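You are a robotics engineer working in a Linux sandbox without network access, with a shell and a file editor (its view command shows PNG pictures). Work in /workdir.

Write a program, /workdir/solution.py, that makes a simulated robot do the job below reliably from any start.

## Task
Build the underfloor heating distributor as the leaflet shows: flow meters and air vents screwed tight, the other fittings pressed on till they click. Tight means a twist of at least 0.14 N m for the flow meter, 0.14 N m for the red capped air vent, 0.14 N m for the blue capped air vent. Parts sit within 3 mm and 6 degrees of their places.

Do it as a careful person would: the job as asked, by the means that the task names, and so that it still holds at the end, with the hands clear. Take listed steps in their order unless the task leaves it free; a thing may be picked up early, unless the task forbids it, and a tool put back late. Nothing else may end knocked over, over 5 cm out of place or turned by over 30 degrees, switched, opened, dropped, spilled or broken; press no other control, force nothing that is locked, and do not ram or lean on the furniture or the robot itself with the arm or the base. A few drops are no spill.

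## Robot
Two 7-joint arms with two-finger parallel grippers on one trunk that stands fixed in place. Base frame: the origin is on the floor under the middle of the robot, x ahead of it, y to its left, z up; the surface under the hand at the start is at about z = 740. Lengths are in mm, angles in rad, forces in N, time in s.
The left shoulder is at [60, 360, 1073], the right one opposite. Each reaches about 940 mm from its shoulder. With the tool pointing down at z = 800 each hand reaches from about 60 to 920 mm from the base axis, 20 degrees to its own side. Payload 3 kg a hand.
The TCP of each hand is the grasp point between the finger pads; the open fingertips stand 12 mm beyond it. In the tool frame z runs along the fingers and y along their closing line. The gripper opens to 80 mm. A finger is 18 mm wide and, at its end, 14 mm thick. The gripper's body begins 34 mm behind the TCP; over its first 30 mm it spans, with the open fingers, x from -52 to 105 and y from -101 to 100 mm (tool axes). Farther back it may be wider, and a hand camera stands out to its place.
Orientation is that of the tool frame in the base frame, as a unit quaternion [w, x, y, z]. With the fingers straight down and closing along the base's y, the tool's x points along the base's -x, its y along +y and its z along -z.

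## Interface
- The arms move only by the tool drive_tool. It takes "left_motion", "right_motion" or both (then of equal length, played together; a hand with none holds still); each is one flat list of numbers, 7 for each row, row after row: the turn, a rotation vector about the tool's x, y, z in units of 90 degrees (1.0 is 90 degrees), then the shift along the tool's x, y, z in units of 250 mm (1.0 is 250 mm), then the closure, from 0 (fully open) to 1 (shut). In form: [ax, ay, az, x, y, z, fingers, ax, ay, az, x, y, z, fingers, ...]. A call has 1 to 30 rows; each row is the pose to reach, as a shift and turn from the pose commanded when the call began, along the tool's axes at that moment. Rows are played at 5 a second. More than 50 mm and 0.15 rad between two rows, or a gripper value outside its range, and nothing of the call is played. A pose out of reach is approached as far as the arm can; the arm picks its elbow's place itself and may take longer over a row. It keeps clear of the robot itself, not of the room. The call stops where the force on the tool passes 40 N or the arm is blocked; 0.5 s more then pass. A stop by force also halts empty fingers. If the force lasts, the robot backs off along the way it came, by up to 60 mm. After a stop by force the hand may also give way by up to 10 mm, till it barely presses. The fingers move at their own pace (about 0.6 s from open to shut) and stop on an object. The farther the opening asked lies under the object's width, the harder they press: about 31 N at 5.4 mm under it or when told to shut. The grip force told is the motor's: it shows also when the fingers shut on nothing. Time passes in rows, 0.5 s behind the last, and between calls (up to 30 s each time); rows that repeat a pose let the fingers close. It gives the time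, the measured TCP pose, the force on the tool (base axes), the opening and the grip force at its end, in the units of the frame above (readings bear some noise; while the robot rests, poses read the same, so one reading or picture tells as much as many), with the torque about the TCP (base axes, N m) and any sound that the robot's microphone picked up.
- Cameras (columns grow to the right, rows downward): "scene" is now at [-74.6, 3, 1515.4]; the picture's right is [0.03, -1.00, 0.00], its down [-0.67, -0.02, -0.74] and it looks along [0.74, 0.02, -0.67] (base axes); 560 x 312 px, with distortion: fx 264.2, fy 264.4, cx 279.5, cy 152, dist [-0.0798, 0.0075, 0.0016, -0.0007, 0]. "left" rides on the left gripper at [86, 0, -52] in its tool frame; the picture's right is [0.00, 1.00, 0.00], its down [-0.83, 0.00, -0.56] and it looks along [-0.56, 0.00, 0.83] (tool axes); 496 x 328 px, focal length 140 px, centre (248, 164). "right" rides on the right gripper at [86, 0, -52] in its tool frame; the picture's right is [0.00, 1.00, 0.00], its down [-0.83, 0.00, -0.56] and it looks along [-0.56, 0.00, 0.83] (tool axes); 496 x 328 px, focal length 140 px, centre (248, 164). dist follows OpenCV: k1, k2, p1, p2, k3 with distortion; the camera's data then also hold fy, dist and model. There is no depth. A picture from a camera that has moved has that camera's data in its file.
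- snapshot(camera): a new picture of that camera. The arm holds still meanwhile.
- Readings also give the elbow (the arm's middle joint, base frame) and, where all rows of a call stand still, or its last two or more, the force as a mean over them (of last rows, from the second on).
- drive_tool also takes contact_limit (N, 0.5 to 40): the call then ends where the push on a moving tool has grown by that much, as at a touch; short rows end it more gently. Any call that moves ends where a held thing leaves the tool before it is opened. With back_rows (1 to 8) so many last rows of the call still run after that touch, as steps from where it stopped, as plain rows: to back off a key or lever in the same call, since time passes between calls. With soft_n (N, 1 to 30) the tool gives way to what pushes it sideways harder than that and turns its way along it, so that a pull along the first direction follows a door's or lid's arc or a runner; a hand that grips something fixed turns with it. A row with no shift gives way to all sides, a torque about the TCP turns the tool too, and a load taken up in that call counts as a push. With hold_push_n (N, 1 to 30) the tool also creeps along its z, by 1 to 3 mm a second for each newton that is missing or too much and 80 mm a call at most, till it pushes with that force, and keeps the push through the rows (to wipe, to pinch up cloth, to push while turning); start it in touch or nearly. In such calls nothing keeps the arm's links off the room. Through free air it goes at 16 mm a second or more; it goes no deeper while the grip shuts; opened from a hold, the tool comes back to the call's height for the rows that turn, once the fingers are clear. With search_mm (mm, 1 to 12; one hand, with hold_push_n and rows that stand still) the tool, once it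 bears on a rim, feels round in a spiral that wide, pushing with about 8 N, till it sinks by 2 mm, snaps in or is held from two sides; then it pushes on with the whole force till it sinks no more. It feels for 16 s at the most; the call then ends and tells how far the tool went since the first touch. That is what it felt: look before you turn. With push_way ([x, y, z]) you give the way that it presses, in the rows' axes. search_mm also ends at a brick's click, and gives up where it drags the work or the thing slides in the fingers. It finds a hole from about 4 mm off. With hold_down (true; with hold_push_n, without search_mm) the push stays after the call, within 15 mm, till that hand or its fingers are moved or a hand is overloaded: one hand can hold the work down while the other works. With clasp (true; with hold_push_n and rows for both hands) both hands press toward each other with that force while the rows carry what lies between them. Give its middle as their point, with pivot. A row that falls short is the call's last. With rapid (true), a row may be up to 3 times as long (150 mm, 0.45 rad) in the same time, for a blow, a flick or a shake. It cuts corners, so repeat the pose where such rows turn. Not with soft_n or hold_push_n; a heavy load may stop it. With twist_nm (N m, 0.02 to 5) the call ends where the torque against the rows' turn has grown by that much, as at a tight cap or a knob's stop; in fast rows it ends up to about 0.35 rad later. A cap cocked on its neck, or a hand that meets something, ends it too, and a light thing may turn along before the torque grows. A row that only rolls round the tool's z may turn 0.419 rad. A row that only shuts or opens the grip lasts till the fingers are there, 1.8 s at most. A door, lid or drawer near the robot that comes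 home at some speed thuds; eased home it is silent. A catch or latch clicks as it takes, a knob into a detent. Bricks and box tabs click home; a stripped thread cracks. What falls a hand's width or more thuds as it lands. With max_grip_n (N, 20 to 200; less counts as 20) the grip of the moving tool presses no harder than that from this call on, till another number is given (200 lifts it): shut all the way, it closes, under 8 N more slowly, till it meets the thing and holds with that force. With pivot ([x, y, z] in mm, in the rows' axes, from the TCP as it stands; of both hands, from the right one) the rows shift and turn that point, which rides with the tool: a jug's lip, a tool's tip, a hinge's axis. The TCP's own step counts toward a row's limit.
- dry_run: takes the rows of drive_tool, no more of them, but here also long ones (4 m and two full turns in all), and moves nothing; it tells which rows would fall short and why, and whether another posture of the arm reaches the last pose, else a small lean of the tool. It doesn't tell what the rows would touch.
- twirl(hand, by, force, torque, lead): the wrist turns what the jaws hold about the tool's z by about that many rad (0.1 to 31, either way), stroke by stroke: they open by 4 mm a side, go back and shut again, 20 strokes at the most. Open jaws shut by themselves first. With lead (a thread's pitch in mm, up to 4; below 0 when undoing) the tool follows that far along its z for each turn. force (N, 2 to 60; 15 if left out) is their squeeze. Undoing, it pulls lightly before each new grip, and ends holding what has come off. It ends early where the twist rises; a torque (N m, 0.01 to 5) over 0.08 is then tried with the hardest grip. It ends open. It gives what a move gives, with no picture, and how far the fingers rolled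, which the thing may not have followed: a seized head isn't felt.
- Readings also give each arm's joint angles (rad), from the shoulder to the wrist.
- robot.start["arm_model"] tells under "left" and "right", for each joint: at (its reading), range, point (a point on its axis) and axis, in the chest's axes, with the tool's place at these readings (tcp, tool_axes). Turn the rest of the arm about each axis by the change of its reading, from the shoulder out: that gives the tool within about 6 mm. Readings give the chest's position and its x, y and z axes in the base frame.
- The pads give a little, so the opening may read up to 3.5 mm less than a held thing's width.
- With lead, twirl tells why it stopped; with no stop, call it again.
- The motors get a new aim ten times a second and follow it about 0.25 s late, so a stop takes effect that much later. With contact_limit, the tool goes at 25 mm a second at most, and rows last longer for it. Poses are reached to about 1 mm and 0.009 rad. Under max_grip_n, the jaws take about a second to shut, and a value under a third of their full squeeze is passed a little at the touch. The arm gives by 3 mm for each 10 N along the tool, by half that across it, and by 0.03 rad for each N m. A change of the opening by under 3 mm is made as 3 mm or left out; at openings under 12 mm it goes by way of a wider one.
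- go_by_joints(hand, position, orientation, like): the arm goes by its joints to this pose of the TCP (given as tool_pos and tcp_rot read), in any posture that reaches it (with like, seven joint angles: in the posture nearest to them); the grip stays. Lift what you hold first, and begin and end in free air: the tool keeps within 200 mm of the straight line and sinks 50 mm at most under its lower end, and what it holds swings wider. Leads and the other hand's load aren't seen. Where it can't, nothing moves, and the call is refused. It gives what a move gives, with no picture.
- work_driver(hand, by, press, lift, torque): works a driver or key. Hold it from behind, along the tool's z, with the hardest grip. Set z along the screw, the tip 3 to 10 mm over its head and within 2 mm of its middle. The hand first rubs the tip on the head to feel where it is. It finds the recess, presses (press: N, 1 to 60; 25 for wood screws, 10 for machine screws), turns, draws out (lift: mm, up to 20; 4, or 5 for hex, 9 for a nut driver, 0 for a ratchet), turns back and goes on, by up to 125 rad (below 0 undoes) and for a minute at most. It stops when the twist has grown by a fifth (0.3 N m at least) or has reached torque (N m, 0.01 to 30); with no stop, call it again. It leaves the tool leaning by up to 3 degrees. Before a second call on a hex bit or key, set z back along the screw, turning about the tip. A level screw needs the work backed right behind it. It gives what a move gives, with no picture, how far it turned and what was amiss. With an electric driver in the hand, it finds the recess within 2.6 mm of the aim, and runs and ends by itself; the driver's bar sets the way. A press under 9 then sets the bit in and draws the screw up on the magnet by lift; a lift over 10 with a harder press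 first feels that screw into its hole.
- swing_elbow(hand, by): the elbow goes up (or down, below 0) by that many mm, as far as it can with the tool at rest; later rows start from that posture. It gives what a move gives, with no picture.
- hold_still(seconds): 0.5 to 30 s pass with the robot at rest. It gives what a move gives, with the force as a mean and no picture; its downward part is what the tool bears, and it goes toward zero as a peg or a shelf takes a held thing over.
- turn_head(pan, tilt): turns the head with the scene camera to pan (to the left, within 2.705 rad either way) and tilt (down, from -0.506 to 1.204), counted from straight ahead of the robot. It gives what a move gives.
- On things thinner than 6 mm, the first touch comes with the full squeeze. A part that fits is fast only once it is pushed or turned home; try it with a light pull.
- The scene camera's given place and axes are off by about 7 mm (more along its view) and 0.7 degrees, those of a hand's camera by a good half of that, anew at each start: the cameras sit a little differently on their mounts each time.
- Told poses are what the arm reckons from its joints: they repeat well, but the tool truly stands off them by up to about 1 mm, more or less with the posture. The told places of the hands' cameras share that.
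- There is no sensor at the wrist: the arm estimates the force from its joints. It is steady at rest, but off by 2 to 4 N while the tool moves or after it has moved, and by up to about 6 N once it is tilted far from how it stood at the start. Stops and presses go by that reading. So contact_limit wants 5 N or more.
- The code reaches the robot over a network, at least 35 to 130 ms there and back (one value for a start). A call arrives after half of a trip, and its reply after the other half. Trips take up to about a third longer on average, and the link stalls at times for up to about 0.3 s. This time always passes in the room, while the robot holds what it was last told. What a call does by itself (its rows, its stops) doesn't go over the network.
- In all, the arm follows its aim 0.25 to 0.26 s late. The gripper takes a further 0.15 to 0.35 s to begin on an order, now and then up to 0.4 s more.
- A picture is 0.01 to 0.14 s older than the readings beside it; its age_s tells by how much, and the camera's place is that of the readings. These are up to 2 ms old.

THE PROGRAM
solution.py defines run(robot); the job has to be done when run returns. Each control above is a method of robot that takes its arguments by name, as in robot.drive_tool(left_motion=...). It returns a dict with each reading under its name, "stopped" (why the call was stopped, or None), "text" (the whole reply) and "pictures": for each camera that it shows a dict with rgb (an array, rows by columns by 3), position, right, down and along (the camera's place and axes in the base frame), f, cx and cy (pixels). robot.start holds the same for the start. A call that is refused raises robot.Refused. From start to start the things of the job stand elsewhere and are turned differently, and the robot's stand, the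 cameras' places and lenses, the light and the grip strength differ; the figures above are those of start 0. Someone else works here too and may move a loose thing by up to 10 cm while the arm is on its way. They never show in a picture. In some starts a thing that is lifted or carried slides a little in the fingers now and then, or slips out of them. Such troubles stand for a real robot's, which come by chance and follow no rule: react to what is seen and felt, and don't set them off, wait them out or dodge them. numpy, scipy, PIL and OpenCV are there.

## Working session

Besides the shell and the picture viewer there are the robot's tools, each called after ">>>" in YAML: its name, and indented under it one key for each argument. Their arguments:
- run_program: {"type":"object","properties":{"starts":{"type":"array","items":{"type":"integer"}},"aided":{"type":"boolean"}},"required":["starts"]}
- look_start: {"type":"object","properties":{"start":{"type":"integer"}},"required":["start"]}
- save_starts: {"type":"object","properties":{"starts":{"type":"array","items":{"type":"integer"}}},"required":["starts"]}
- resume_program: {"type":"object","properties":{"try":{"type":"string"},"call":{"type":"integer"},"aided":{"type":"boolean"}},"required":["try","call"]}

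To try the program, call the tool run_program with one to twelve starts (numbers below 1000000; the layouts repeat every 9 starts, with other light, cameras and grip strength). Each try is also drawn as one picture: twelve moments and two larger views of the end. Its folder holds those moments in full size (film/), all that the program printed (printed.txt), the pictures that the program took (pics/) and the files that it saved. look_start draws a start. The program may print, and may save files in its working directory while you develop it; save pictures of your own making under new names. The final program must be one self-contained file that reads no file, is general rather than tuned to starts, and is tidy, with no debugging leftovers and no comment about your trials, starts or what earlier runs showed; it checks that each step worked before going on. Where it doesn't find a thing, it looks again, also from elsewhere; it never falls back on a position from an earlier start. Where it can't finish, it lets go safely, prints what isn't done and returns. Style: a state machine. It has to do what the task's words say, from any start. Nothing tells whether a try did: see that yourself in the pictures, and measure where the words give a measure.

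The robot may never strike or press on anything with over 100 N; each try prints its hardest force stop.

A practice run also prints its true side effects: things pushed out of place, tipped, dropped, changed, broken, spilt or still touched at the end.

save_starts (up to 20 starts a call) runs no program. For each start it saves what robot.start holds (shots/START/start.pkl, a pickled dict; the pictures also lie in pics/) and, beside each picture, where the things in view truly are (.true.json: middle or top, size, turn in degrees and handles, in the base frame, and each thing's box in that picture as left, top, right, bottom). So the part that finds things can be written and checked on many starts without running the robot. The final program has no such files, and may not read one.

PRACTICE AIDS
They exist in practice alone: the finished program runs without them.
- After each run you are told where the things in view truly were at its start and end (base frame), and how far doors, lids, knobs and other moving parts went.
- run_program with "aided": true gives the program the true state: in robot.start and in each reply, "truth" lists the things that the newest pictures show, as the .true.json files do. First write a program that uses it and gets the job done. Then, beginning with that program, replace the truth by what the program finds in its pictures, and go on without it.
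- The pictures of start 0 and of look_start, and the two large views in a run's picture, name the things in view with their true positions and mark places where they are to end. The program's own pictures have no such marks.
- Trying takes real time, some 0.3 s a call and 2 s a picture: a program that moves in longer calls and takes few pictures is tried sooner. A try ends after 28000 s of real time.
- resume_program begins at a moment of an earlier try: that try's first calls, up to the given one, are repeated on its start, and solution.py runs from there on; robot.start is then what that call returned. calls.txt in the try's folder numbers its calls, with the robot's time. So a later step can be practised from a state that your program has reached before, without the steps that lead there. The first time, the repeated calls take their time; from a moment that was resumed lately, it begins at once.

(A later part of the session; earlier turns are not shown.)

```bash
cd /workdir/dev; cat src/60_machine.py
```

```text
# ---------------------------------------------------------------- the state machine

# Poses of the left hand, mirrored for the right: x, y, height over the table, yaw, lean and roll.
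SURVEY_POSES = ((560, 260, 160, 0, 0, 0), (760, 130, 190, 0, 10, 0), (760, 400, 180, 0, 10, 0),
                (720, 330, 160, 70, 0, 0), (720, 260, 160, -80, 0, 0), (560, 200, 140, -70, -20, 0),
                (520, 180, 120, 0, -25, 0), (520, 280, 130, 0, 0, 25), (520, 160, 130, 0, 0, -25),
                (560, 220, 120, 60, 15, 0))
PARKED = (450, 480, 210, 0, 0, 0)
TABLE = 740.0                   # about; the cameras measure it
PITCH, TURNS = 2.0, 3.0         # of the threads
TWIST = 0.22                    # N m; a stroke that meets this much has found its part tight
PRESSES = (28, 33)              # N
HIGH = 300.0                    # over the table; there an arm may swing freely
SLOT_TRIES, ALL_TRIES = 30, 80  # setbacks and moves aside that one slot and the whole job may take
DEAD_ENDS = 3

State = Enum("State", "SURVEY PLAN AIM PICK CARRY LAY INSERT PRESS SCREW RELEASE PUSH CHECK REGRIP FIND RECOVER END")


class Hopeless(Exception):
    """The job cannot be finished."""


def aligned(place, hold, seat, kind):
    """The tool's pose near a planned one that puts a held part squarely into its seat."""
    rot = swing((place @ hold).rot[:, 2], seat.rot[:, 2]) @ place.rot
    if not kind.round:
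        rot = turn("z", wrap(seat.yaw - (Pose(place.pos, rot) @ hold).yaw, 180)) @ rot
    return Pose(seat.pos - rot @ hold.pos, rot)


def squared(hold, grip):
    """A part's pose in the tool, turned and centred by the pads till it lies between them as in a grip."""
    pads = hold @ grip
    middle = pads.place(PAD * UP)
    return hold.turned(swing(pads.rot[:, 1], vec(0, 1, 0)), middle).shifted(vec(0, -middle[1], 0))


def pecks(kind):
    """Shifts and turns with which to try a seat again."""
    if kind is KINDS["bar"]:
        return [(vec(x, y, 0), yaw) for y in (0, 1.8, -1.8)
                for x, yaw in ((0, 0), (1.3, 0), (-1.3, 0), (0, 0.8), (0, -0.8))]
    return [(turn("z", angle) @ vec(radius, 0, 0), 0) for radius, count in ((0, 1), (1.4, 6), (2.8, 10))
            for angle in np.arange(count) * 360 / count]


class Builder:
    """Each state is the method of its name, and gives the next state."""

    def __init__(self, robot):
        self.robot, self.world = robot, World(TABLE)
        self.hands = {side: Hand(robot, side) for side in SIGN}
        self.hand = None            # the one at work; the other is parked
        self.move = self.seat = self.taken = None
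        self.home = False           # whether the part at work has clicked, or is tight
        self.pushed = False         # whether the fingertips have felt its height
        self.turned = 0.0           # how far it has been screwed in
        self.misses = []            # poses that an arm has refused in the present round of planning
        self.pecks, self.failed = [], []
        self.slot_tries = self.all_tries = self.dead_ends = 0

    def run(self, state=State.SURVEY):
        try:
            while state is not State.END:
                state = self.step(state)
        except Hopeless as reason:
            print(f"Giving up: {reason}.")
        self.withdraw()
        undone = [slot.name for slot in self.world.slots if not slot.filled] if self.world.board else ["everything"]
        print(f"Not fitted: {', '.join(undone)}." if undone else "The distributor is built.")

    def step(self, state):
        try:
            return getattr(self, state.name.lower())()
        except (Trouble, self.robot.Refused) as trouble:
            print(f"{state.name}: {trouble}")
            self.failed += [self.move] if self.move else []
            self.spend_try()
            return State.RECOVER

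    def spend_try(self):
        self.slot_tries, self.all_tries = self.slot_tries + 1, self.all_tries + 1
        if self.slot_tries > SLOT_TRIES or self.all_tries > ALL_TRIES:
            raise Hopeless("too many tries have failed")

    def withdraw(self):
        for hand in self.hands.values():
            try:
                if hand.part:
                    self.free_hand()
                self.park(hand)
            except (Trouble, self.robot.Refused) as trouble:
                print(f"Withdrawing: {trouble}")

    def stance(self, hand, values):
        x, y, height, yaw, lean, roll = values
        sign = SIGN[hand.side]
        return Pose(vec(x, sign * y, self.world.table + height), tool(sign * yaw, lean, sign * roll))

    def take(self, side):
        """Makes one hand the working one."""
        for hand in self.hands.values():
            if hand.side != side:
                self.park(hand)
        self.hand = self.hands[side]
        return self.hand

    def park(self, hand):
        goal = self.stance(hand, PARKED)
        if apart(hand.pose.pos, goal.pos) > 20:
            hand.travel(self.world, goal, 80)

    def look_round(self, side, stances):
        hand, views = self.take(side), []
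        for values in stances:
            hand.travel(self.world, self.stance(hand, values), 80)
            views.append(hand.look())
        return views

    # ---- looking

    def survey(self):
        world, views = self.world, {side: self.look_round(side, SURVEY_POSES) for side in SIGN}
        world.table = float(np.mean([TABLE] + [calibrate(views[side], TABLE, rough=True)[1] for side in SIGN]))
        for side, hand in self.hands.items():
            hand.mount, _ = calibrate(views[side], world.table, rough=False)
            hand.tint = colour_cast(views[side], world.table)
            for view in views[side]:
                view.tint = hand.tint
        world.find_board(views["left"] + views["right"])
        world.find_missing(views["left"] + views["right"])
        return State.PLAN

    def find(self):
        """Looks for missing parts near where they last were, and then all over the table."""
        world = self.world
        x, y, _ = world.missing[0].middle
        side = "left" if y > world.board.pos[1] else "right"
        x, y = np.clip(x, 540, 800), np.clip(SIGN[side] * y, 20, 480)
        views = self.look_round(side, ((x - 20, y + 110, 170, -55, 5, 0), (x - 70, y, 170, 0, 5, 0),
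                                       (x - 30, max(y - 110, 30), 170, 45, 0, 0)))
        for side in (side, *(other for other in SIGN if other != side), None):
            world.review(views)
            world.find_missing(views)
            if not world.missing:
                return State.PLAN
            if side:
                views += self.look_round(side, SURVEY_POSES[:6])
        if all(stands(part) for part in world.loose if part.name in BARS):
            raise Hopeless(f"the {world.missing[0].name} is nowhere to be seen")
        world.buried, world.missing = world.buried + world.missing, []
        return State.PLAN

    # ---- choosing

    def plan(self):
        world, self.misses = self.world, []
        if world.missing:
            self.spend_try()
            return State.FIND
        slot = next((slot for slot in world.slots if not slot.filled), None)
        if slot is None:
            return State.END
        parts = sorted((part for part in world.loose if part.name == slot.name),
                       key=lambda part: (not stands(part), apart(part.pos, slot.seat.pos)))
        urgent = [part for part in world.loose if not stands(part) and part.name not in BARS]
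        urgent += [part for part in shut_in(world) if part.name != slot.name]
        awkward_bar = slot.name in BARS and (not stands(parts[0]) or world.on_rest(parts[0]) and len(self.failed) > 2)
        self.move = self.clearing_move(parts) if awkward_bar else None
        self.move = self.move or self.clearing_move(urgent) or self.rolled_move(slot, parts[0])
        self.move = self.move or self.part_move(slot, parts)
        if self.move is None:
            return self.start_over(parts)
        if self.move.slot:
            return State.AIM
        self.spend_try()
        return State.PICK

    def start_over(self, parts):
        """With no way to take these parts, the arms are unwound and the parts are looked for afresh."""
        self.dead_ends += 1
        if self.dead_ends > DEAD_ENDS:
            raise Hopeless(f"no way to take the {parts[0].name} to its place")
        for side in SIGN:
            self.take(side).unwind(self.world.table + HIGH)
        for part in parts:
            self.world.lose(part)
        return State.PLAN

    def rolled_move(self, slot, bar):
        """Takes a bar from its rest to its seat, or first a part out of its way."""
        if not (stands(bar) and self.world.on_rest(bar)):
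            return None
        for move, blockers in bar_moves(self.world, slot, bar):
            self.misses = []
            move = self.clearing_move(blockers) if blockers else self.best([move])
            if move:
                return move
        return None

    def part_move(self, slot, parts):
        """Takes a part to a slot; failing that to a better spot; failing that, makes room around it."""
        slots = [other for other in self.world.slots if other.name == "clamp" == slot.name and not other.filled]
        moves = [move for slot in slots or [slot] for part in parts if stands(part)
                 for move in fitting_moves(self.world, slot, part)]
        return self.best(moves) or self.clearing_move(parts)

    def clearing_move(self, parts):
        """Sets one of these parts aside, or else a neighbour that hems it in."""
        def aside(candidates):
            moves = (self.best(moves) for part in candidates for moves in aside_moves(world, part))
            return next(filter(None, moves), None)

        def neighbours():
            for part in filter(lambda part: hemmed_in(world, part), parts):
                others = (other for other in world.loose if other not in parts and other.name not in BARS)
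                yield from sorted((other for other in others if apart(other.middle, part.middle) < 140),
                                  key=lambda other: apart(other.middle, part.middle))

        world = self.world
        return aside(parts) or aside(neighbours())

    def best(self, moves):
        """The best of these moves that the arm itself agrees to."""
        def blame(move):
            return sum(move.side == other.side and move.part is other.part
                       and between(move.pick.rot, other.pick.rot) < 25 for other in self.failed)

        for move in sorted(moves, key=lambda move: 2 * blame(move) - move.score)[:60]:
            over_pick, over_place = (pose.at_height(self.world.table + 170) for pose in (move.pick, move.place))
            picks = [rocked(move.pick, ROCKING), move.pick] if move.rolled else [move.pick]
            poses = [over_pick, *picks, over_pick, midway(over_pick, over_place), over_place, move.place]
            poses += [rocked(over_place, SAG)] * move.rolled
            poses += [move.place.turned(turn("z", spin), move.slot.seat.pos) for spin in move.stroke if spin]
            if not any(side == move.side and miss.near(pose, 12, 4) for side, miss in self.misses for pose in poses):
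                hand = self.take(move.side)
                miss = hand.first_miss([midway(hand.pose, over_pick), *poses])
                if miss is None:
                    return move
                self.misses.append((move.side, miss))
        return None

    # ---- taking and carrying

    def aim(self):
        """Measures the seat with the empty hand, held as it will be when it brings the part."""
        slot = self.move.slot
        views = self.hand.look_twice(self.world, self.move.place, 60)
        near = None if slot.name in BARS else (slot.seat.pos, 40)
        fit = settle(slot.base, views, SLIDE, self.world.things, near)
        if fit.share < 0.3 or fit.points < 10:
            raise Trouble(f"the seat of the {slot.name} is not to be seen")
        self.seat = fit.pose @ slot.offset
        return State.PICK

    def pick(self):
        world, hand, move, part = self.world, self.hand, self.move, self.move.part
        opening = BAR_OPENING if move.rolled else move.width + SPARE
        if stands(part):
            hand.travel(world, backed(rocked(move.pick, ROCKING), 70) if move.rolled else move.pick, opening)
            views = [hand.look()]
        else:
            views = hand.look_twice(world, move.pick, opening)
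        world.review(views)
        if world.missing:
            return State.PLAN
        if move.rolled:
            goal = rocked(move.pick, ROCKING)
            touched = hand.feel(goal, way=-goal.rot[:, 2])
        elif ease(world, world.terrain(), hand.side, move.pick, opening) == -np.inf:
            self.spend_try()
            return State.PLAN
        else:
            touched = hand.feel(move.pick)
        if touched:
            world.lose(part)
            raise Trouble(f"the fingers met something on their way to the {part.name}")
        views.append(hand.look())
        fit = world.refit(part, views[-1:], 200)
        if fit.share < 0.15 or apart(fit.pose.middle, part.middle) > 3.5:
            world.lose(part)
            raise Trouble(f"the {part.name} has been moved")
        if move.rolled:
            part.put(fit.pose)
            self.grip_bar()
        else:
            self.grip_part(views)
        self.taken, self.home, self.pushed, hand.clicked = hand.pose, False, False, False
        return State.CARRY

    def grip_part(self, views):
        hand, move, part = self.hand, self.move, self.move.part
        seen = self.world.refit(part, views, 200).pose
        if move.rough and part.name in BARS:        # its studs are short, so the fingers go close up to the bar
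            way = seen.rot[:, 2] * np.sign(move.grip.pos[2])
            gap = PINCH_GAP + (hand.pose.pos - seen.place(move.grip.pos)) @ way
            hand.feel(hand.pose.shifted((1.2 - gap) * way), slow=5, way=way)
        hand.jaws(0, max_grip_n=200)
        if hand.opening < 8 or not move.rough and abs(hand.opening - move.width + 0.7) > 2.5:
            hand.jaws(move.width + SPARE)
            raise Trouble(f"the fingers did not close squarely on the {part.name}")
        hand.hold = squared(hand.pose.inverse() @ seen, move.grip)
        hand.part, hand.width = part, hand.opening if move.rough else move.width

    def grip_bar(self):
        """Shuts on a bar's edges and rocks the tool till the bar has rolled flat between the pads."""
        hand, move = self.hand, self.move
        hand.jaws(0, max_grip_n=200)
        for _ in range(5):
            pick = move.pick.shifted(hand.pose.place(PAD * UP) - move.pick.place(PAD * UP))
            hand.play([rocked(pick, angle * ROCKING) for angle in (0.5, 0, 0.5, 1, 0.5, 0)])
            if hand.opening < move.width + 1:
                break
        upright = move.place.inverse() @ move.slot.seat
        tilted = (hand.pose @ upright).rot          # the bar now stands on one edge on its rest
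        axis = move.part.pos[2] + BAR_TOP / 2 * (abs(tilted[2, 0]) + tilted[2, 2]) - 1
        if abs(hand.opening - move.width) > 1.5 or hand.pose.pos[2] > axis + 4:
            hand.play([hand.pose] * 8, np.linspace(hand.opening, BAR_OPENING, 8))
            raise Trouble(f"the {move.part.name} does not lie flat and deep between the pads")
        held = hand.pose @ upright
        held = held.shifted(hand.pose.rot[:, 2] * (axis - held.place(BAR_TOP / 2 * UP)[2]) / hand.pose.rot[2, 2])
        hand.part, hand.hold, hand.width = move.part, hand.pose.inverse() @ held, move.width
        hand.play(stepped([hand.pose, Pose(hand.pose.pos + vec(-3, 0, 3), move.pick.rot)], 5))

    def target(self):
        """The tool's pose with the held part in its seat."""
        return aligned(self.move.place, self.hand.hold, self.seat, kind_of(self.move.part))

    def carry(self):
        if self.move.slot is None:
            self.hand.travel(self.world, self.move.place)
            return State.LAY
        if not self.at_seat():
            self.hand.travel(self.world, self.target(), backing=90 if self.move.rolled else 0)
        if self.move.part.name in BARS:
            self.measure_bar()
        self.pecks = pecks(kind_of(self.move.part))
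        return State.INSERT

    def measure_bar(self):
        """Looks how the bar lies between the pads."""
        hand, bar = self.hand, self.hand.part
        view, (x, y, z) = hand.look(), hand.pose.rot.T
        ways_off = [np.r_[x, 0, 0, 0], np.r_[z, 0, 0, 0], np.r_[0, 0, 0, y], np.r_[0, 0, 0, 0.3 * UP]]
        others = [thing for thing in self.world.things if thing is not bar]

        def settled(pose, reaches):
            return settle(Thing(bar.name, pose), [view], ways_off, others, (hand.pose.pos, 200), reaches)

        guesses = [bar.shifted(shift) for shift in (0 * z, -7 * z, 7 * z, 14 * z, 9 * x, -9 * x)]
        if self.move.rough:         # pinched by its studs, it sags
            guesses = [bar.turned(about(angle * y), hand.pose.place(PAD * UP)) for angle in range(-48, 49, 12)]
        fit = max((settled(guess, (6, 4, 2.5)) for guess in guesses), key=lambda fit: fit.share)
        fit = settled(fit.pose, (4, 2.5, 2.5, 1.5, 1.5))
        if fit.share < 0.35:
            raise Trouble(f"the {bar.name} is not to be made out between the fingers")
        hand.hold = squared(hand.pose.inverse() @ fit.pose, hand.hold.inverse())
        bar.put(hand.pose @ hand.hold)

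    def lay(self):
        world, hand, move = self.world, self.hand, self.move
        sure, place = stands(self.taken @ hand.hold) and not move.rough, move.place
        if move.part.name in BARS:
            goal = place @ move.grip.inverse()
            if goal.tilt < 45:
                self.measure_bar()
            place = goal @ hand.hold.inverse()
            world.missing, world.buried = world.missing + world.buried, []
        self.put_down(place)
        hand.travel(world, hand.pose)
        if sure:
            world.review([hand.look()])
        else:                       # it may have turned, rolled, or fallen either way
            world.lose(move.part)
        return State.PLAN

    def put_down(self, place):
        """Lowers the held part till it stands, and lets go."""
        hand, part = self.hand, self.hand.part
        hand.feel(place.shifted(-1.5 * UP), slow=8)
        hand.let_go(BAR_OPENING if self.move.rolled else hand.width + SPARE)
        part.put(toppled(part, self.world.table + (REST_HEIGHT - OUTLETS if self.move.rolled else 0)))

    # ---- fitting

    def rise(self):
        """How high the held part's foot stands over its seat."""
        return self.hand.pose.pos[2] - self.target().pos[2]

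    def at_seat(self):
        return self.move.slot is not None and apart(self.move.part.pos, self.seat.pos) < 10

    def fastening(self):
        part = self.move.part
        return State.RELEASE if part.name in BARS else State.SCREW if kind_of(part).screwed else State.PRESS

    def lift_off(self):
        """Raises the held part off its seat, so gently that nothing is torn out; tells whether it came free."""
        hand, start, part = self.hand, self.hand.pose, self.move.part
        way = max(kind_of(part).rim + 3 - self.rise(), 2.5)
        if part.name in BARS:
            return hand.play(stepped([start, start.shifted(way * UP)], 5))
        ended = hand.play(stepped([start, start.shifted(way * UP)], 1.2), contact_limit=8)
        return ended or hand.pose.pos[2] > start.pos[2] + 2.5

    def insert(self):
        """Lowers the part onto its seat; where it stands on a rim, the next try is a little to the side."""
        hand, part, kind = self.hand, self.move.part, kind_of(self.move.part)
        if self.rise() < kind.rim + 3 and not self.lift_off():
            return self.fastening()
        if not self.pecks:
            raise Trouble(f"the {part.name} does not go into its place")
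        (shift, yaw), self.turned = self.pecks.pop(0), 0.0
        goal = self.target().turned(turn("z", yaw), self.seat.pos).shifted(shift)
        if part.name in BARS:       # where the arm cannot hold it level, the seat will level it
            goals = (rocked(goal, -angle) for angle in range(0, 11, 2))
            goal = next((pose for pose in goals if not hand.first_miss([pose.at_height(hand.pose.pos[2]), pose])), goal)
        touched = hand.feel(goal.shifted(-6 * UP), slow=kind.rim + 10)
        if hand.clicked or touched and -3 < self.rise() < kind.entered:
            self.home = part.name in BARS
            return self.fastening()
        if not 0 < self.rise() < kind.rim + 2.5:
            if part.name not in BARS:
                raise Trouble(f"the {part.name} does not sit in the fingers as it was taken")
            self.spend_try()
            self.lift_off()
            self.measure_bar()
        return State.INSERT

    def press(self):
        hand = self.hand
        for force in PRESSES:
            if not hand.clicked:
                hand.press(force)
        self.home = hand.clicked
        if not self.home and self.lift_off():
            raise Trouble(f"the {self.move.part.name} does not click")
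        return State.RELEASE

    def screw(self):
        """Turns the part stroke by stroke, till three strokes in a row end at the twist of a tight one."""
        hand, part, (first, last) = self.hand, self.move.part, self.move.stroke
        wide, axis, entry = release_opening(part, hand.width), part.pos, hand.pose
        depth = np.clip(self.rise(), 0, PITCH * TURNS)

        def arc(start, angle, sink=0.0):
            return [start.turned(turn("z", share * angle), axis).shifted(-share * sink * UP)
                    for share in np.linspace(0, 1, int(abs(angle) / 7) + 2)[1:]]

        stalls, spin, turned = 0, 0.0, 0.0
        while True:
            start, sink = hand.pose, (1.2 if turned < 60 else 0) + PITCH * (spin - last) / 360
            due = self.turned + spin - last > (TURNS - 0.1) * 360
            free = hand.play(arc(start, last - spin, sink), twist_nm=TWIST if due else 2 * TWIST)
            stalls = 0 if free else stalls + 1
            reached = spin + wrap(hand.pose.yaw - start.yaw)
            turned, self.turned = (angle + max(spin - reached, 10) for angle in (turned, self.turned))
            if stalls == 3 or turned > (TURNS + 2) * 360:
                self.home = True
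                return State.RELEASE
            level = entry.shifted(-min(PITCH * turned / 360, depth) * UP)
            back = arc(level.turned(turn("z", reached), axis), first - reached)
            hand.part = None
            hand.play([hand.pose] + back, wide)
            hand.play(back[-1:] * 3, [wide, 0, 0], max_grip_n=200)
            hand.part, spin = part, first

    def release(self):
        hand, part = self.hand, self.move.part
        hand.let_go(hand.width + 18 if part.name in BARS else release_opening(part, hand.width))
        part.put(Pose(self.seat.pos, part.rot if part.name == "clamp" else self.seat.rot))
        hand.travel(self.world, hand.pose)
        doubtful = self.fastening() is State.PRESS and (kind_of(part).cocks or not self.home)
        return State.PUSH if doubtful else State.CHECK

    def push(self):
        """Pushes on the part with the flat of the shut fingers, which rights it if it is cocked."""
        world, move = self.world, self.move
        side, top = pushing_pose(world, move.part, move.side)
        hand = self.take(side)
        hand.travel(world, top, 0)
        hand.feel(top.shifted(-2 * UP), slow=14)
        hand.press(PRESSES[0])
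        self.home, self.pushed = abs(hand.pose.pos[2] - top.pos[2]) < 2.5, True
        self.take(move.side).travel(world, move.place, release_opening(move.part, move.width))
        return State.CHECK

    def check(self):
        """Looks whether the part sits where it should; in doubt, also from elsewhere."""
        world, hand, slot, part = self.world, self.hand, self.move.slot, self.move.part
        ways_off = LIFT + ([1] if part.name in BARS else [])
        fit = settle(part, [hand.look()], ways_off, world.things)
        if fit.share < 0.35 or abs(fit.pose.pos[2] - part.pos[2]) > 2:
            views = hand.look_twice(world, self.move.place)
            fit = max((settle(Thing(part.name, part.shifted(rise * UP)), views, ways_off, world.fixtures)
                       for rise in (0, 5, kind_of(part).rim)), key=lambda fit: fit.share)
        if fit.share < 0.3:
            world.lose(part)
            raise Trouble(f"the {part.name} is not in its place")
        if not self.home or fit.pose.pos[2] > self.seat.pos[2] + 3 and not self.pushed:
            print(f"The {part.name} is not home yet.")
            self.spend_try()
            if self.home and self.fastening() is State.PRESS:
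                return State.PUSH
            part.put(fit.pose)
            return State.REGRIP
        world.loose.remove(part)
        slot.part.put(slot.seat.shifted(flat(fit.pose.pos - self.seat.pos)))
        slot.filled, self.slot_tries, self.failed = True, 0, []
        return State.PLAN

    def regrip(self):
        """Takes hold again of a part that stands on its seat without being home."""
        hand, part = self.hand, self.move.part
        hand.feel(self.target().shifted(part.pos - self.seat.pos))
        hand.jaws(0, max_grip_n=200)
        hand.part, self.pecks = part, pecks(kind_of(part))
        return State.INSERT

    # ---- setbacks

    def free_hand(self):
        """Puts the held part back where it was taken from; tells whether it was left on its seat instead."""
        hand = self.hand
        if self.at_seat() and (hand.lost_hold() or not self.lift_off()):
            self.release()
            return True
        if hand.lost_hold():
            self.world.lose(hand.part)
            hand.let_go(hand.width + SPARE)
        else:
            hand.travel(self.world, self.taken)
            self.put_down(self.taken)
        return False

    def recover(self):
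        """Frees the working hand and looks what has changed."""
        world, hand = self.world, self.hand
        if world.board is None:
            return State.SURVEY
        if hand.cramped() and not (hand.part and self.at_seat()):
            hand.unwind(world.table + HIGH)
        if hand.part and self.free_hand():
            return State.CHECK
        hand.travel(world, hand.pose)
        if not world.missing:
            world.review([hand.look()])
        return State.PLAN


def run(robot):
    Builder(robot).run()
```

```bash
cd /workdir/dev; cat src/10_shapes.py; cat src/35_world.py
```

```text
# ---------------------------------------------------------------- shapes of the things

RED, BLUE, WHITE, BLACK, BRASS, GREY, WOOD = range(7)      # the last two are not told apart in pictures


class Solid:
    """A convex piece of one colour between two rings of corners."""

    def __init__(self, low, high, colour):
        n = len(low)
        self.colour, self.corners = colour, np.vstack([low, high])
        this, following = np.arange(n), (np.arange(n) + 1) % n
        faces = np.vstack([np.c_[this, following, this + n], [0, 1, 2], [n, n + 1, n + 2]])
        a, b, c = self.corners[faces.T]
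        normals = unit(np.cross(b - a, c - a))
        self.normals = normals * np.sign(np.sum(normals * (a - self.corners.mean(0)), 1))[:, None]
        self.levels = np.sum(self.normals * a, 1)
        # Each edge: its two corners and the two faces that meet in it.
        self.edges = np.vstack([np.c_[this, following, this, this * 0 + n],
                                np.c_[this + n, following + n, this, this * 0 + n + 1],
                                np.c_[following, following + n, this, following]])


def block(xs, ys, zs, colour):
    ring = vec(xs[0], ys[0], xs[1], ys[0], xs[1], ys[1], xs[0], ys[1]).reshape(4, 2)
    return Solid(*(np.c_[ring, np.full(4, z)] for z in zs), colour)


def drum(radii, zs, colour, x=0.0, y=0.0, sides=20):
    """An upright cylinder or, with two radii, a cone."""
    angles = np.arange(sides) * 2 * np.pi / sides
    return Solid(*(np.c_[x + r * np.cos(angles), y + r * np.sin(angles), np.full(sides, z)]
                   for r, z in zip(np.broadcast_to(radii, 2), zs)), colour)


class Shape:
    """A thing as a set of solids in its own frame, whose origin is the middle of its foot."""

    def __init__(self, *solids):
        self.solids = solids
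        self.corners = np.vstack([s.corners for s in solids])
        self.colours = np.array([s.colour for s in solids])
        most = max(len(s.levels) for s in solids)
        self.normals = np.float32([np.resize(s.normals, (most, 3)) for s in solids])
        self.levels = np.float32([np.resize(s.levels, most) for s in solids])
        self.middle = (self.corners.min(0) + self.corners.max(0)) / 2
        self.radius = np.linalg.norm(self.corners - self.middle, axis=1).max()

    def cast(self, origins, rays):
        """How far each ray goes till it meets a solid, and which one that is."""
        normals = self.normals.reshape(-1, 3).T
        shape = (-1, *self.levels.shape)
        rates = (np.float32(rays) @ normals).reshape(shape) + np.float32(1e-9)
        steps = (self.levels - (np.float32(origins) @ normals).reshape(shape)) / rates
        enter = np.where(rates < 0, steps, -np.inf).max(2)
        leave = np.where(rates > 0, steps, np.inf).min(2)
        depths = np.where((enter < leave) & (enter > 0), enter, np.inf)
        return depths.min(1), depths.argmin(1)

    def holds(self, points):
        return (np.einsum("sfk,nk->nsf", self.normals, np.float32(points)) < self.levels).all(2).any(1)

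    @cached_property
    def frame(self):
        """Points along all edges."""
        points = np.vstack([np.linspace(*solid.corners[ends], int(np.ptp(solid.corners[ends], axis=0).max() / 6) + 2)
                            for solid in self.solids for ends in solid.edges[:, :2]])
        return points[np.unique(np.round(points / 5), axis=0, return_index=True)[1]]

    @cached_property
    def skin(self):
        """Points spread over the open surface where its colour is known: places, normals and colours."""
        rng = np.random.default_rng(0)
        rays = unit(rng.normal(size=(4000, 3)))
        origins = rng.uniform(self.corners.min(0), self.corners.max(0), rays.shape) - 2.1 * self.radius * rays
        depths, which = self.cast(origins, rays)
        colours = np.where(np.isfinite(depths), self.colours[which], GREY)
        groups = [np.flatnonzero(colours == colour) for colour in range(GREY)]
        shares = np.sqrt([len(group) for group in groups])
        hit = np.concatenate([group[:int(140 * share / shares.sum())] for group, share in zip(groups, shares)])
        points, which = origins[hit] + depths[hit, None] * rays[hit], which[hit]
        face = (np.einsum("nfk,nk->nf", self.normals[which], points) - self.levels[which]).argmax(1)
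        return np.float32(points), self.normals[which, face], colours[hit]


def prism(ring, ys, colour):
    """A piece along a bar, from the corners of its cross-section about the bar's axis."""
    return Solid(*(np.c_[ring[:, 0], np.full(len(ring), y), ring[:, 1] + 16] for y in ys), colour)


def hexagon(radius):
    angles = np.radians(np.arange(30, 390, 60))
    return radius * np.c_[np.cos(angles), np.sin(angles)]


def bevelled(half, low, high, bevel=3.5):
    side = vec(half - bevel, low, half, low + bevel, half, high - bevel, half - bevel, high).reshape(4, 2)
    return np.vstack([side, side[::-1] * [-1, 1]])


BARS = ("red bar", "blue bar")
STUDS = (0.0, -48.0, 48.0)                      # places along a bar
VENT_STUD, DIAL_STUD, WHEEL_STEM = -130.0, 126.0, 172.0
BAR_TOP = 32.0
SEATS = {"red": vec(48, 0, 68), "blue": vec(-48, 0, 40)}
BRACKETS = (88.0, -88.0)
PINS = (22.4, -22.4)


def bar_shape(colour, stud):
    return Shape(
        prism(bevelled(16, -16, 16), (-148, 147.5), GREY), prism(bevelled(15, -16.5, 14.5), (148.5, 189.5), BRASS),
        prism(hexagon(15.9), (189.5, 204), BRASS), prism(hexagon(10.8), (-157.3, -148), BRASS),
        *(block((x, x + 0.3), (-66, 66), (7, 25), colour) for x in (-16.3, 16)),
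        *(block((-20, 20), (y - 2, y + 2), (2, 29), GREY) for y in (-74, 74)),
        *(drum(13.2, (32, 32.3), colour, y=y) for y in STUDS),
        *(drum(stud, (32.3, 41), BRASS, y=y) for y in STUDS),
        *(drum(radius, zs, BRASS, y=y) for y in STUDS for radius, zs in ((11, (-8, 0)), (9.8, (-18, -8)))),
        drum(4.3, (32, 40.3), BRASS, y=VENT_STUD), drum(4.5, (32, 39.7), BRASS, y=DIAL_STUD),
        drum(4, (30.5, 41.3), GREY, y=WHEEL_STEM))


def board_shape():
    solids = [block((-97, 97), (-124, 124), (0, 12), WOOD)]
    for y in BRACKETS:
        ys = (y - 10, y + 10)
        solids.append(block((-84, 84), ys, (12, 15), GREY))
        for colour, (x, _, z) in zip((RED, BLUE), SEATS.values()):
            solids += [block((x - 28, x + 28), ys, (15, z), GREY),
                       block((x - 28.3, x - 28), (y - 8, y + 8), (z - 15, z - 1), colour)]
            for pin in PINS:
                solids += [block((x + pin - 5.4, x + pin + 5.4), ys, (z, z + 32), BLACK),
                           drum(2.4, (z + 32, z + 41), GREY, x + pin, y, 8)]
    return Shape(*solids)


def vent_shape(colour):
    return Shape(drum(11.5, (0, 10.6), BRASS), drum(14.2, (10.6, 35), BRASS), drum((14.2, 6), (35, 40), BRASS),
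                 drum(7.7, (40, 48.5), colour))


def thermometer_shape(colour):
    return Shape(drum(10, (0, 10.5), GREY), drum(16.6, (10.5, 22), colour), drum(14.1, (22, 22.4), WHITE))


def wheel_shape(colour):
    return Shape(drum(10, (0, 10), colour), drum(20, (10, 21.6), colour), drum(4.9, (21.6, 23.2), GREY))


def finger_shape():
    """A finger in the tool's axes, from the middle of the grip at its pad."""
    def ring(ys, z):
        return vec(-10, ys[0], z, 10, ys[0], z, 10, ys[1], z, -10, ys[1], z).reshape(4, 3)
    return Shape(block((-9.5, 9.5), (0, 14.5), (-7, 12.5), GREY), Solid(ring((2, 16), -7), ring((12, 30), -36), GREY))


SHAPES = {
    "finger": finger_shape(),
    "board": board_shape(),
    "rest": Shape(block((-25, 25), (-125, 125), (0, 6), WOOD),
                  *(block((-25, 25), (y - 10, y + 10), (6, 26), WOOD) for y in (-112, 112))),
    "red bar": bar_shape(RED, 5.4), "blue bar": bar_shape(BLUE, 10.3),
    "clamp": Shape(block((-28, 28), (-10, 10), (0, 14), BLACK)),
    "flow meter": Shape(drum(12.7, (0, 13), BRASS), drum(10.3, (13, 21.5), RED), drum(7.3, (21.5, 56.3), WHITE),
                        drum(7.2, (56.3, 58.9), RED)),
    "actuator": Shape(drum(16, (0, 12), GREY), drum(19.6, (12, 43.6), WHITE),
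                      drum((19.6, 12.2), (43.6, 48.4), WHITE), drum(9.2, (48.4, 50.8), BLUE)),
    "red vent": vent_shape(RED), "blue vent": vent_shape(BLUE),
    "red thermometer": thermometer_shape(RED), "blue thermometer": thermometer_shape(BLUE),
    "red wheel": wheel_shape(RED), "blue wheel": wheel_shape(BLUE),
}


class Thing(Pose):
    def __init__(self, name, pose):
        super().__init__(pose.pos, pose.rot)
        self.name, self.shape, self.reliefs = name, SHAPES[name], {}

    @property
    def middle(self):
        return self.place(self.shape.middle)

    def put(self, pose):
        self.pos, self.rot, self.reliefs = pose.pos, pose.rot, {}

    def cast(self, origins, rays):
        return self.shape.cast((origins - self.pos) @ self.rot, rays @ self.rot)

    def relief(self, margin):
        """The height of its top, grown all round by a margin, on a grid of whole mm; and where that begins."""
        if not self.reliefs:
            corners = self.place(self.shape.corners)
            low, high = np.int32(corners.min(0)) - 1, np.int32(corners.max(0)) + 2
            grid = np.dstack(np.meshgrid(*map(np.arange, low[:2], high[:2]), high[2], indexing="ij"))
            depths = np.array([self.cast(row, vec(0.001, 0.002, -1)[None])[0] for row in grid])
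            self.reliefs[0] = np.float32(np.maximum(high[2] - depths, 0)), low[:2]
        if margin not in self.reliefs:
            (heights, corner), wide = self.reliefs[0], int(margin)
            disc = np.uint8(np.hypot(*np.ogrid[-wide:wide + 1, -wide:wide + 1]) <= margin)
            self.reliefs[margin] = cv2.dilate(np.pad(heights, wide), disc) + margin, corner - wide
        return self.reliefs[margin]


# ---------------------------------------------------------------- what stands where

@dataclass(frozen=True)
class Kind:
    width: float            # between the pads
    heights: tuple          # of the pads' middle over the foot; beyond the first two, for fallen parts alone
    entered: float          # a foot that stands no higher than this over its seat has found its stud
    screwed: bool = False
    round: bool = True
    rim: float = 10.0       # how high the foot stands where it has missed
    rests: tuple = (0, 90)  # the tilts at which it lies still
    topple: float = 8.0     # let go at twice this angle from such a tilt, it still falls back
    cocks: bool = False     # whether its socket is so short that it can click while askew


KINDS = {
    "bar": Kind(32.0, (14,), 4.0, round=False, rim=BAR_TOP, rests=(0, 90, 180), topple=4.0),
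    "clamp": Kind(20.0, (13.5, 15, 7, 10), 5.5, round=False, topple=17.0),
    "meter": Kind(14.6, (38, 43, 35), 7.3, screwed=True, rests=(0, 97)),
    "actuator": Kind(39.2, (32, 37, 25), 5.5, rests=(0, 90, 143, 180)),
    "vent": Kind(28.6, (27, 31, 22), 6.3, screwed=True),
    "thermometer": Kind(33.2, (15, 19, 8, 11), 7.4, rests=(0, 58, 90, 180), cocks=True),
    "wheel": Kind(40.0, (15, 19, 8, 11), 6.0, rests=(0, 47, 90, 180)),
}
REST_HEIGHT, OUTLETS = 26.0, 18.0       # a bar's underside on its rest; how far its outlets hang down
WALL = 245.0                            # how far behind the board's middle the leaflet stands
EDGE = 380.0                            # where the table begins


def kind_of(thing):
    return KINDS[thing.name.split()[-1]]


def stands(thing):
    return thing.tilt < 4


def nearest_rest(part):
    return min(kind_of(part).rests, key=lambda rest: abs(rest - part.tilt))


def toppled(part, floor):
    """The pose that a part takes when it is let go on a floor."""
    axis = unit(np.cross(UP, part.rot[:, 2]) + 1e-12)
    pose = part.turned(about(axis * (nearest_rest(part) - part.tilt)), part.middle)
    return pose.shifted((floor - pose.place(part.shape.corners)[:, 2].min()) * UP)


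class Slot:
    """A place in the distributor, given in the frame of the board or bar that carries it."""

    def __init__(self, name, base, offset):
        self.name, self.base, self.offset, self.filled = name, base, Pose(offset, np.eye(3)), False
        self.part = Thing(name, self.seat)

    @property
    def seat(self):
        return self.base @ self.offset


def leaflet(board):
    """All slots, in the order in which they are filled."""
    bars = {colour: Slot(f"{colour} bar", board, SEATS[colour]) for colour in ("blue", "red")}

    def on_bar(colour, name, along):
        return Slot(name, bars[colour].part, vec(0, along, BAR_TOP))

    return [*bars.values(),
            *(Slot("clamp", board, SEATS[colour] + vec(0, y, BAR_TOP)) for y in BRACKETS for colour in SEATS),
            *(on_bar("red", "flow meter", y) for y in sorted(STUDS)),
            *(on_bar("blue", "actuator", y) for y in STUDS),
            *(on_bar(colour, f"{colour} vent", VENT_STUD) for colour in ("blue", "red")),
            *(on_bar(colour, f"{colour} thermometer", DIAL_STUD) for colour in ("red", "blue")),
            *(on_bar(colour, f"{colour} wheel", WHEEL_STEM) for colour in ("red", "blue"))]


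class Terrain:
    """The heights of some things, as seen from above."""
    CORNER, SIZE = np.array([0, -1200]), np.array([1400, 2400])

    def __init__(self, things):
        self.things, self.grids = things, {}

    def shortfall(self, points, margin):
        """By how much sets of points would have to rise to keep a margin from the things."""
        if margin not in self.grids:
            self.grids[margin] = np.zeros(self.SIZE, np.float32)
            for thing in self.things:
                heights, corner = thing.relief(margin)
                i, j = corner - self.CORNER
                window = self.grids[margin][i:i + heights.shape[0], j:j + heights.shape[1]]
                np.maximum(window, heights, out=window)
        cells = np.clip(np.int32(points[..., :2] - self.CORNER + 0.5), 0, self.SIZE - 1)
        return (self.grids[margin][cells[..., 0], cells[..., 1]] - points[..., 2]).max(-1)


class World:
    """What is known of the table and the things on it."""
    RARITY = ("bar", "actuator", "wheel", "thermometer", "vent", "meter", "clamp")      # plainest to see first

    def __init__(self, table):
        self.table, self.board = table, None
        self.rests, self.slots, self.loose, self.missing = [], [], [], []
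        self.buried = []        # missing parts that may lie under a fallen bar

    @property
    def fixtures(self):
        return [self.board, *self.rests, *(slot.part for slot in self.slots if slot.filled)] if self.board else []

    @property
    def things(self):
        return self.fixtures + self.loose

    def terrain(self, without=None):
        return Terrain([thing for thing in self.things if thing is not without])

    def vacant(self, points, shunned=()):
        """Whether points lie where the middle of a further thing can be, and off some shunned places."""
        x, y, z = points.T
        far = self.board.pos[0] + WALL + 40 if self.board else 1000
        free = (x > EDGE) & (x < far) & (abs(y) < 800) & (z > self.table) & (z < self.table + 150)
        for place in shunned:
            free &= np.linalg.norm(points - place, axis=1) > 30
        for thing in self.things:
            near = np.flatnonzero(free & (np.linalg.norm(points - thing.middle, axis=1) < thing.shape.radius))
            free[near] = ~thing.shape.holds(thing.inverse().place(points[near]))
        return free

    def on_rest(self, part):
        return part.name in BARS and any(apart(part.pos, rest.pos) < 60 and part.pos[2] > self.table + REST_HEIGHT - 4
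                                         for rest in self.rests)

    def can_lie(self, part):
        """Whether a further part is in a vacant place, lying on the table or on its rest, or propped by things."""
        points = part.place(part.shape.frame)
        lies = part.near(toppled(part, self.table), 4, 6) or part.name in BARS and stands(part)
        propped = self.terrain().shortfall(points, 3) > 0 and points[:, 2].min() > self.table - 3
        return self.vacant(part.middle[None])[0] and (lies or propped)

    def lose(self, part):
        self.loose.remove(part)
        self.missing.append(part)

    def refit(self, thing, views, distance, **options):
        """A thing's pose in those views that are near enough; what stands is taken to stay upright."""
        views = [view for view in views if np.linalg.norm(view.pos - thing.middle) < distance + thing.shape.radius]
        if stands(thing) or len(views) < 2 or thing.name not in BARS and abs(thing.tilt - nearest_rest(thing)) < 0.1:
            spinless = stands(thing) and thing.name != "board" and kind_of(thing).round
            return settle(thing, views, SLIDE if spinless else SLIDE + SPIN, self.things, **options)
        fit = settle(thing, views, FREE, self.things, **options)
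        rested = Thing(thing.name, toppled(fit.pose, self.table))
        if abs(rested.middle[2] - fit.pose.middle[2]) < 3 and abs(rested.tilt - fit.pose.tilt) < 6:
            others = [other for other in self.things if other is not thing]
            return settle(rested, views, SLIDE + SPIN, others, reaches=(2.5, 1.5))
        return fit

    def review(self, views):
        """Corrects the poses of the loose parts that these views show well, or finds them missing."""
        for part in list(self.loose):
            fit = self.refit(part, views, 200)
            if fit.points > 25 and fit.share < 0.45:
                wider = self.refit(part, views, 200, reaches=(10, 7, 4, 2.5, 1.5))
                fit = wider if wider.share > 0.55 else fit
            if fit.points > 15 and fit.share > 0.45:
                part.put(fit.pose)
            elif fit.points > 25 and fit.share < (0.2 if stands(part) else 0.35):
                self.lose(part)

    def find_board(self, views):
        guess, _ = Search(views, []).resting("board", 0, self.table, self.vacant, (-25, 25))
        fit = guess and self.refit(guess, views, 300)
        if not fit or fit.share < 0.4:
            raise Trouble("the board is not to be seen")
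        self.board = Thing("board", fit.pose)
        self.slots = leaflet(self.board)
        self.missing = [Thing(slot.name, slot.seat) for slot in self.slots]

    def find_missing(self, views):
        search = Search(views, self.things)
        for part in sorted(self.missing, key=lambda part: self.RARITY.index(part.name.split()[-1])):
            fit = self.sighting(part, search)
            if fit:
                part.put(fit.pose)
                self.missing.remove(part)
                self.loose.append(part)
                search.explain([part])
                if part.name in BARS and len(self.rests) < len(BARS):
                    self.rests.append(Thing("rest", part.at_height(self.table)))

    def guess(self, part, tilt, floor, search, shunned):
        """Where the pictures' colours suggest a part that rests at a tilt or, with none, lies anyhow."""
        allowed = partial(self.vacant, shunned=shunned)
        yaw = np.degrees(np.arctan2(-part.rot[0, 1], part.rot[1, 1]))       # a bar does not turn far unseen
        if tilt is None:
            tops = vec(0, 0, 0, 0, 12, *(seat[2] + BAR_TOP for seat in SEATS.values()))
            return search.fallen(part.name, floor + tops, allowed, yaw)
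        return search.resting(part.name, tilt, floor, allowed, (yaw - 25, yaw + 25) if part.name in BARS else (0, 360))

    def candidates(self, part, tilt, floor, search):
        """Fits of a part at the likeliest places; the best is also tried turned, for colours hardly tell its ends."""
        refit, fits, tried = partial(self.refit, views=search.views, distance=350, reaches=(4, 3, 2.5, 2, 1.5)), [], []
        for _ in range(3):
            guess, likeness = self.guess(part, tilt, floor, search, tried)
            if likeness < -0.15:
                break
            tried.append(guess.middle)
            fits.append(refit(guess))
            if part.name in BARS and fits[-1].share > 0.25:     # its studs and its outlets look much alike
                bar = fits[-1].pose
                over = Thing(bar.name, bar.turned(about(180 * bar.rot[:, 1]), bar.place(BAR_TOP / 2 * UP)))
                fits[-1] = max(fits[-1], refit(over), key=lambda fit: fit.share)
            yield fits[-1]
        if fits and tilt not in (0, 180) and part.name not in BARS:
            best = max(fits, key=lambda fit: fit.share * (fit.points > 15)).pose
            for spin in (180, 135, -135, 45, -45, 90, -90):
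                yield refit(Thing(part.name, best.turned(turn("z", spin), best.middle)))

    def sighting(self, part, search):
        """The best fit of a part that is not yet accounted for; None if there is none."""
        best, points, needed, enough = None, 15, 0.42, 0.72
        ways = [(tilt, self.table) for tilt in (*kind_of(part).rests, None)]
        if part.name in BARS:
            points, needed, enough = 200, 0.33, 0.52
            ways = [(0, self.table + REST_HEIGHT - OUTLETS), (-90, self.table), *ways]
        for tilt, floor in ways:
            for fit in self.candidates(part, tilt, floor, search):
                if fit.points > points and fit.share > needed and self.can_lie(fit.pose):
                    if fit.share > enough:
                        return fit
                    best, needed = fit, fit.share + (0.06 if stands(fit.pose) else 0.02)
        return best
```

```bash
cd /workdir/dev; cat ed.py; cat build.sh; cat h6.py; cat debug.py | head -120
```

```text
def sub(fn,a,b,n=1):
    s=open(fn).read(); assert s.count(a)>=1,(fn,a); assert n==0 or s.count(a)==n,(fn,a,s.count(a)); open(fn,'w').write(s.replace(a,b))
def cut(fn,a,b,new):
    s=open(fn).read(); i=s.index(a); j=s.index(b,i) if b else len(s); open(fn,'w').write(s[:i]+new+s[j:])
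H,S,C,F,W,P,A,M=['/workdir/dev/src/%s.py'%x for x in ('00_head','10_shapes','20_camera','30_fit','35_world','40_plan','50_hand','60_machine')]
#!/bin/bash
# usage: build.sh [final] | build.sh [extra dev files...]
cd /workdir/dev
if [ "$1" = final ]; then cat src/*.py > ../solution.py; else
  cat debug.py "$@" > ../devpart.py
  { cat src/*.py; echo; echo 'exec(open("/workdir/devpart.py").read())'; } > ../solution.py
fi
python3 -m py_compile ../solution.py && wc -l ../solution.py

# ======== bar drop harness (development only)
class Hb: done = set(); rng = None; armed = False; c0 = 0
_carry, _plan, _reach = Builder.carry, Builder.plan, Hand.reach
def reach(self, poses, openings=None, **o):
    if not Hb.armed: return _reach(self, poses, openings, **o)
    Hb.armed = False; k = int(min(2 + Hb.rng.exponential(5), len(poses) - 1)); part = self.part
    ops = [0.0] * k + [50.0] * 5; rows = (poses + poses[-1:] * 5)[:k + 5]
    self.part = None; self.play(rows, ops); self.jaws(0); L('DROP at row', k, 'of', len(poses)); print('drop', part.name, k, len(poses)); self.part = part
    raise Trouble('harness drop')
def carry(self):
    n = self.move.part.name
    if Hb.rng is None: Hb.rng = np.random.default_rng(int(abs(self.hands['left'].mount[0]) * 1e4))
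    if n in BARS and n not in Hb.done: Hb.done.add(n); Hb.armed = True; Hb.c0 = D.calls
    return _carry(self)
def plan(self):
    if self.world.slots[1].filled and not self.world.missing and all(stands(p) for p in self.world.loose) or D.calls > 600: print('HARNESS END', self.all_tries); return State.END
    return _plan(self)
Builder.carry, Builder.plan, Hand.reach = carry, plan, reach


# ======== development only
import pickle, traceback, time as _time
np.set_printoptions(precision=1, suppress=True, linewidth=200)
class D:
    n = 0; t = 0.0; state = ''; calls = 0; log = open('log.txt', 'w'); truth = []; b = None; events = []
def L(*a):
    print('%7.1f c%d %-8s' % (D.t, D.calls, D.state), *a, file=D.log, flush=True)
def tool_angles(rot):
    import warnings; warnings.simplefilter('ignore'); return Rotation.from_matrix(rot @ DOWN).as_euler("ZYX", degrees=True) * [1, -1, 1]
def P_(p): return '%s%s' % (p.pos.round(1), tool_angles(p.rot).round(1))
def T_(t): return '%s %s tilt %.1f yaw %.1f' % (getattr(t, 'name', ''), t.pos.round(1), t.tilt, t.yaw)
def pack(w):
    f = lambda t: (t.name, t.pos, t.rot)
    return dict(table=w.table, board=w.board and f(w.board), rests=[f(t) for t in w.rests], loose=[f(t) for t in w.loose],
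                missing=[f(t) for t in w.missing], slots=[(s.filled, f(s.part)) for s in w.slots])
def unpack(d):
    g = lambda t: Thing(t[0], Pose(t[1], t[2])); w = World(d['table'])
    if d['board']:
        w.board = g(d['board']); w.slots = leaflet(w.board)
        w.rests, w.loose, w.missing = ([g(t) for t in d[k]] for k in ('rests', 'loose', 'missing'))
        for s, (filled, t) in zip(w.slots, d['slots']): s.filled = filled; s.part.put(g(t))
    return w
class Stop(BaseException): pass
D.began = _time.time(); D.most_calls, D.most_time = 1400, 3600
class Spy:
    def __init__(s, r): s.r = r; s.start = r.start; s.Refused = r.Refused; D.t = r.start['time']
    def __getattr__(s, name):
        def call(**kw):
            if D.calls > D.most_calls or _time.time() - D.began > D.most_time: raise Stop()
            D.calls += 1; x = getattr(s.r, name)(**kw); D.t = x.get('time', D.t)
            notes = [l.split('; the commanded')[0][:150] for l in x['text'].split('\n') if 'heard' in l or 'stopped' in l or 'out of reach' in l or 'short' in l]
            if name == 'drive_tool':
                h = 'left' if 'left_motion' in kw else 'right'; q = x[h + '_tcp_rot']
                L('   drive', h[0], len(kw[h + '_motion']) // 7, {k: v for k, v in kw.items() if 'motion' not in k} or '', vec(*x[h + '_tool_pos']),
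                  tool_angles(Rotation.from_quat([*q[1:], q[0]]).as_matrix()), 'o', x[h + '_opening'], 'F', x[h + '_wrist_force'], 'Tz', x[h + '_ft_torque'][2],
                  [n.replace('; the commanded pose is now the measured one', '') for n in notes] or '')
                D.last = x
            elif name == 'snapshot':
                D.n += 1; h = kw['camera']; b = D.b; a = b.hands[h]; D.truth = x.get('truth', [])
                pic = dict(x['pictures'][h]); pic['rgb'] = cv2.imencode('.png', pic['rgb'])[1]
                pickle.dump(dict(picture=pic, side=h, pose=(a.pose.pos, a.pose.rot), opening=a.opening, mount=a.mount, tint=a.tint, truth=D.truth, world=pack(b.world),
                                 part=b.move and (b.move.part.name, b.move.part.pos, b.move.part.rot)), open('%03d_%s.pk' % (D.n, D.state.lower()), 'wb'))
                near = [t for t in D.truth if b.move and b.move.part.name.split()[-1] in t['name'] and apart(t['centre'], b.move.part.middle) < 60]
                L('   look', D.n, *['%s %s z%s tilt %s yaw %s' % (t['name'][:14], t['centre'][:2], t['foot_top_z'][0], t['tilt'], t['yaw']) for t in near])
            else: L('  ', name, x['text'][:600].replace('\n', ' | '))
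            return x
        return call
_settle = settle
def settle(thing, views, ways_off, *a, **k):
    fit = _settle(thing, views, ways_off, *a, **k); m = D.b and D.b.move
    if fit.points and (D.state in ('AIM', 'CHECK', 'INSERT', 'CARRY', 'FIND', 'REGRIP') or m and thing is m.part or fit.share < 0.45 and fit.points > 15 and D.state != 'SURVEY'):
        L('      fit', T_(fit.pose), 'moved', (fit.pose.pos - thing.pos).round(1), 'n', fit.points, 'share %.2f' % fit.share, len(views))
    return fit
_step = Builder.step
def step(self, state):
    D.b = self; D.state = state.name
    if state is State.PLAN:
        pickle.dump(dict(world=pack(self.world), mounts={h: a.mount for h, a in self.hands.items()}, tints={h: a.tint for h, a in self.hands.items()}, asked={h: a.asked for h, a in self.hands.items()},
                         side=self.hand and self.hand.side), open('plan_%04d.pk' % D.calls, 'wb'))
    t0 = _time.process_time(); nxt = _step(self, state); m = self.move
    if state is State.PLAN and nxt in (State.AIM, State.PICK):
        L('MOVE', m.side, T_(m.part), 'pick', P_(m.pick), 'place', P_(m.place), 'slot' if m.slot else 'ASIDE', 'score %.1f' % m.score, 'joints', getattr(D, 'last', {}).get(m.side + '_joint angles'))
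    if state is State.INSERT and self.hand.part: L('rise %.1f' % self.rise(), 'off', (self.hand.pose.pos - self.target().pos)[:2], 'tries', len(self.pecks))
    if state in (State.PRESS, State.SCREW) and self.hand.part: L('rise %.1f' % self.rise())
    if state is State.PICK and self.hand.part: L('hold', self.hand.hold.pos, 'planned', m.grip.inverse().pos)
    if nxt is State.RECOVER: L('TROUBLE')
    L('->', nxt.name, 'cpu %.1f' % (_time.process_time() - t0))
    return nxt
Builder.step = step
RESUME = None
def run(robot):
    b = Builder(Spy(robot)); D.b = b; t0 = _time.time()
    try:
        if RESUME:
            d = pickle.loads(RESUME); b.world = unpack(d['world']); b.hand = b.hands.get(d['side'])
            for h, a in b.hands.items(): a.mount = d['mounts'][h]; a.tint = d['tints'][h]; a.asked = d['asked'][h]
            b.run(State.PLAN)
        else: b.run()
    except Stop:
        print('STOPPED BY CAP in', D.state)
    except Exception:
        print(traceback.format_exc()[-900:])
    print('robot %.0f s, real %.0f s, %d calls, %d pictures' % (D.t, _time.time() - t0, D.calls, D.n))
```

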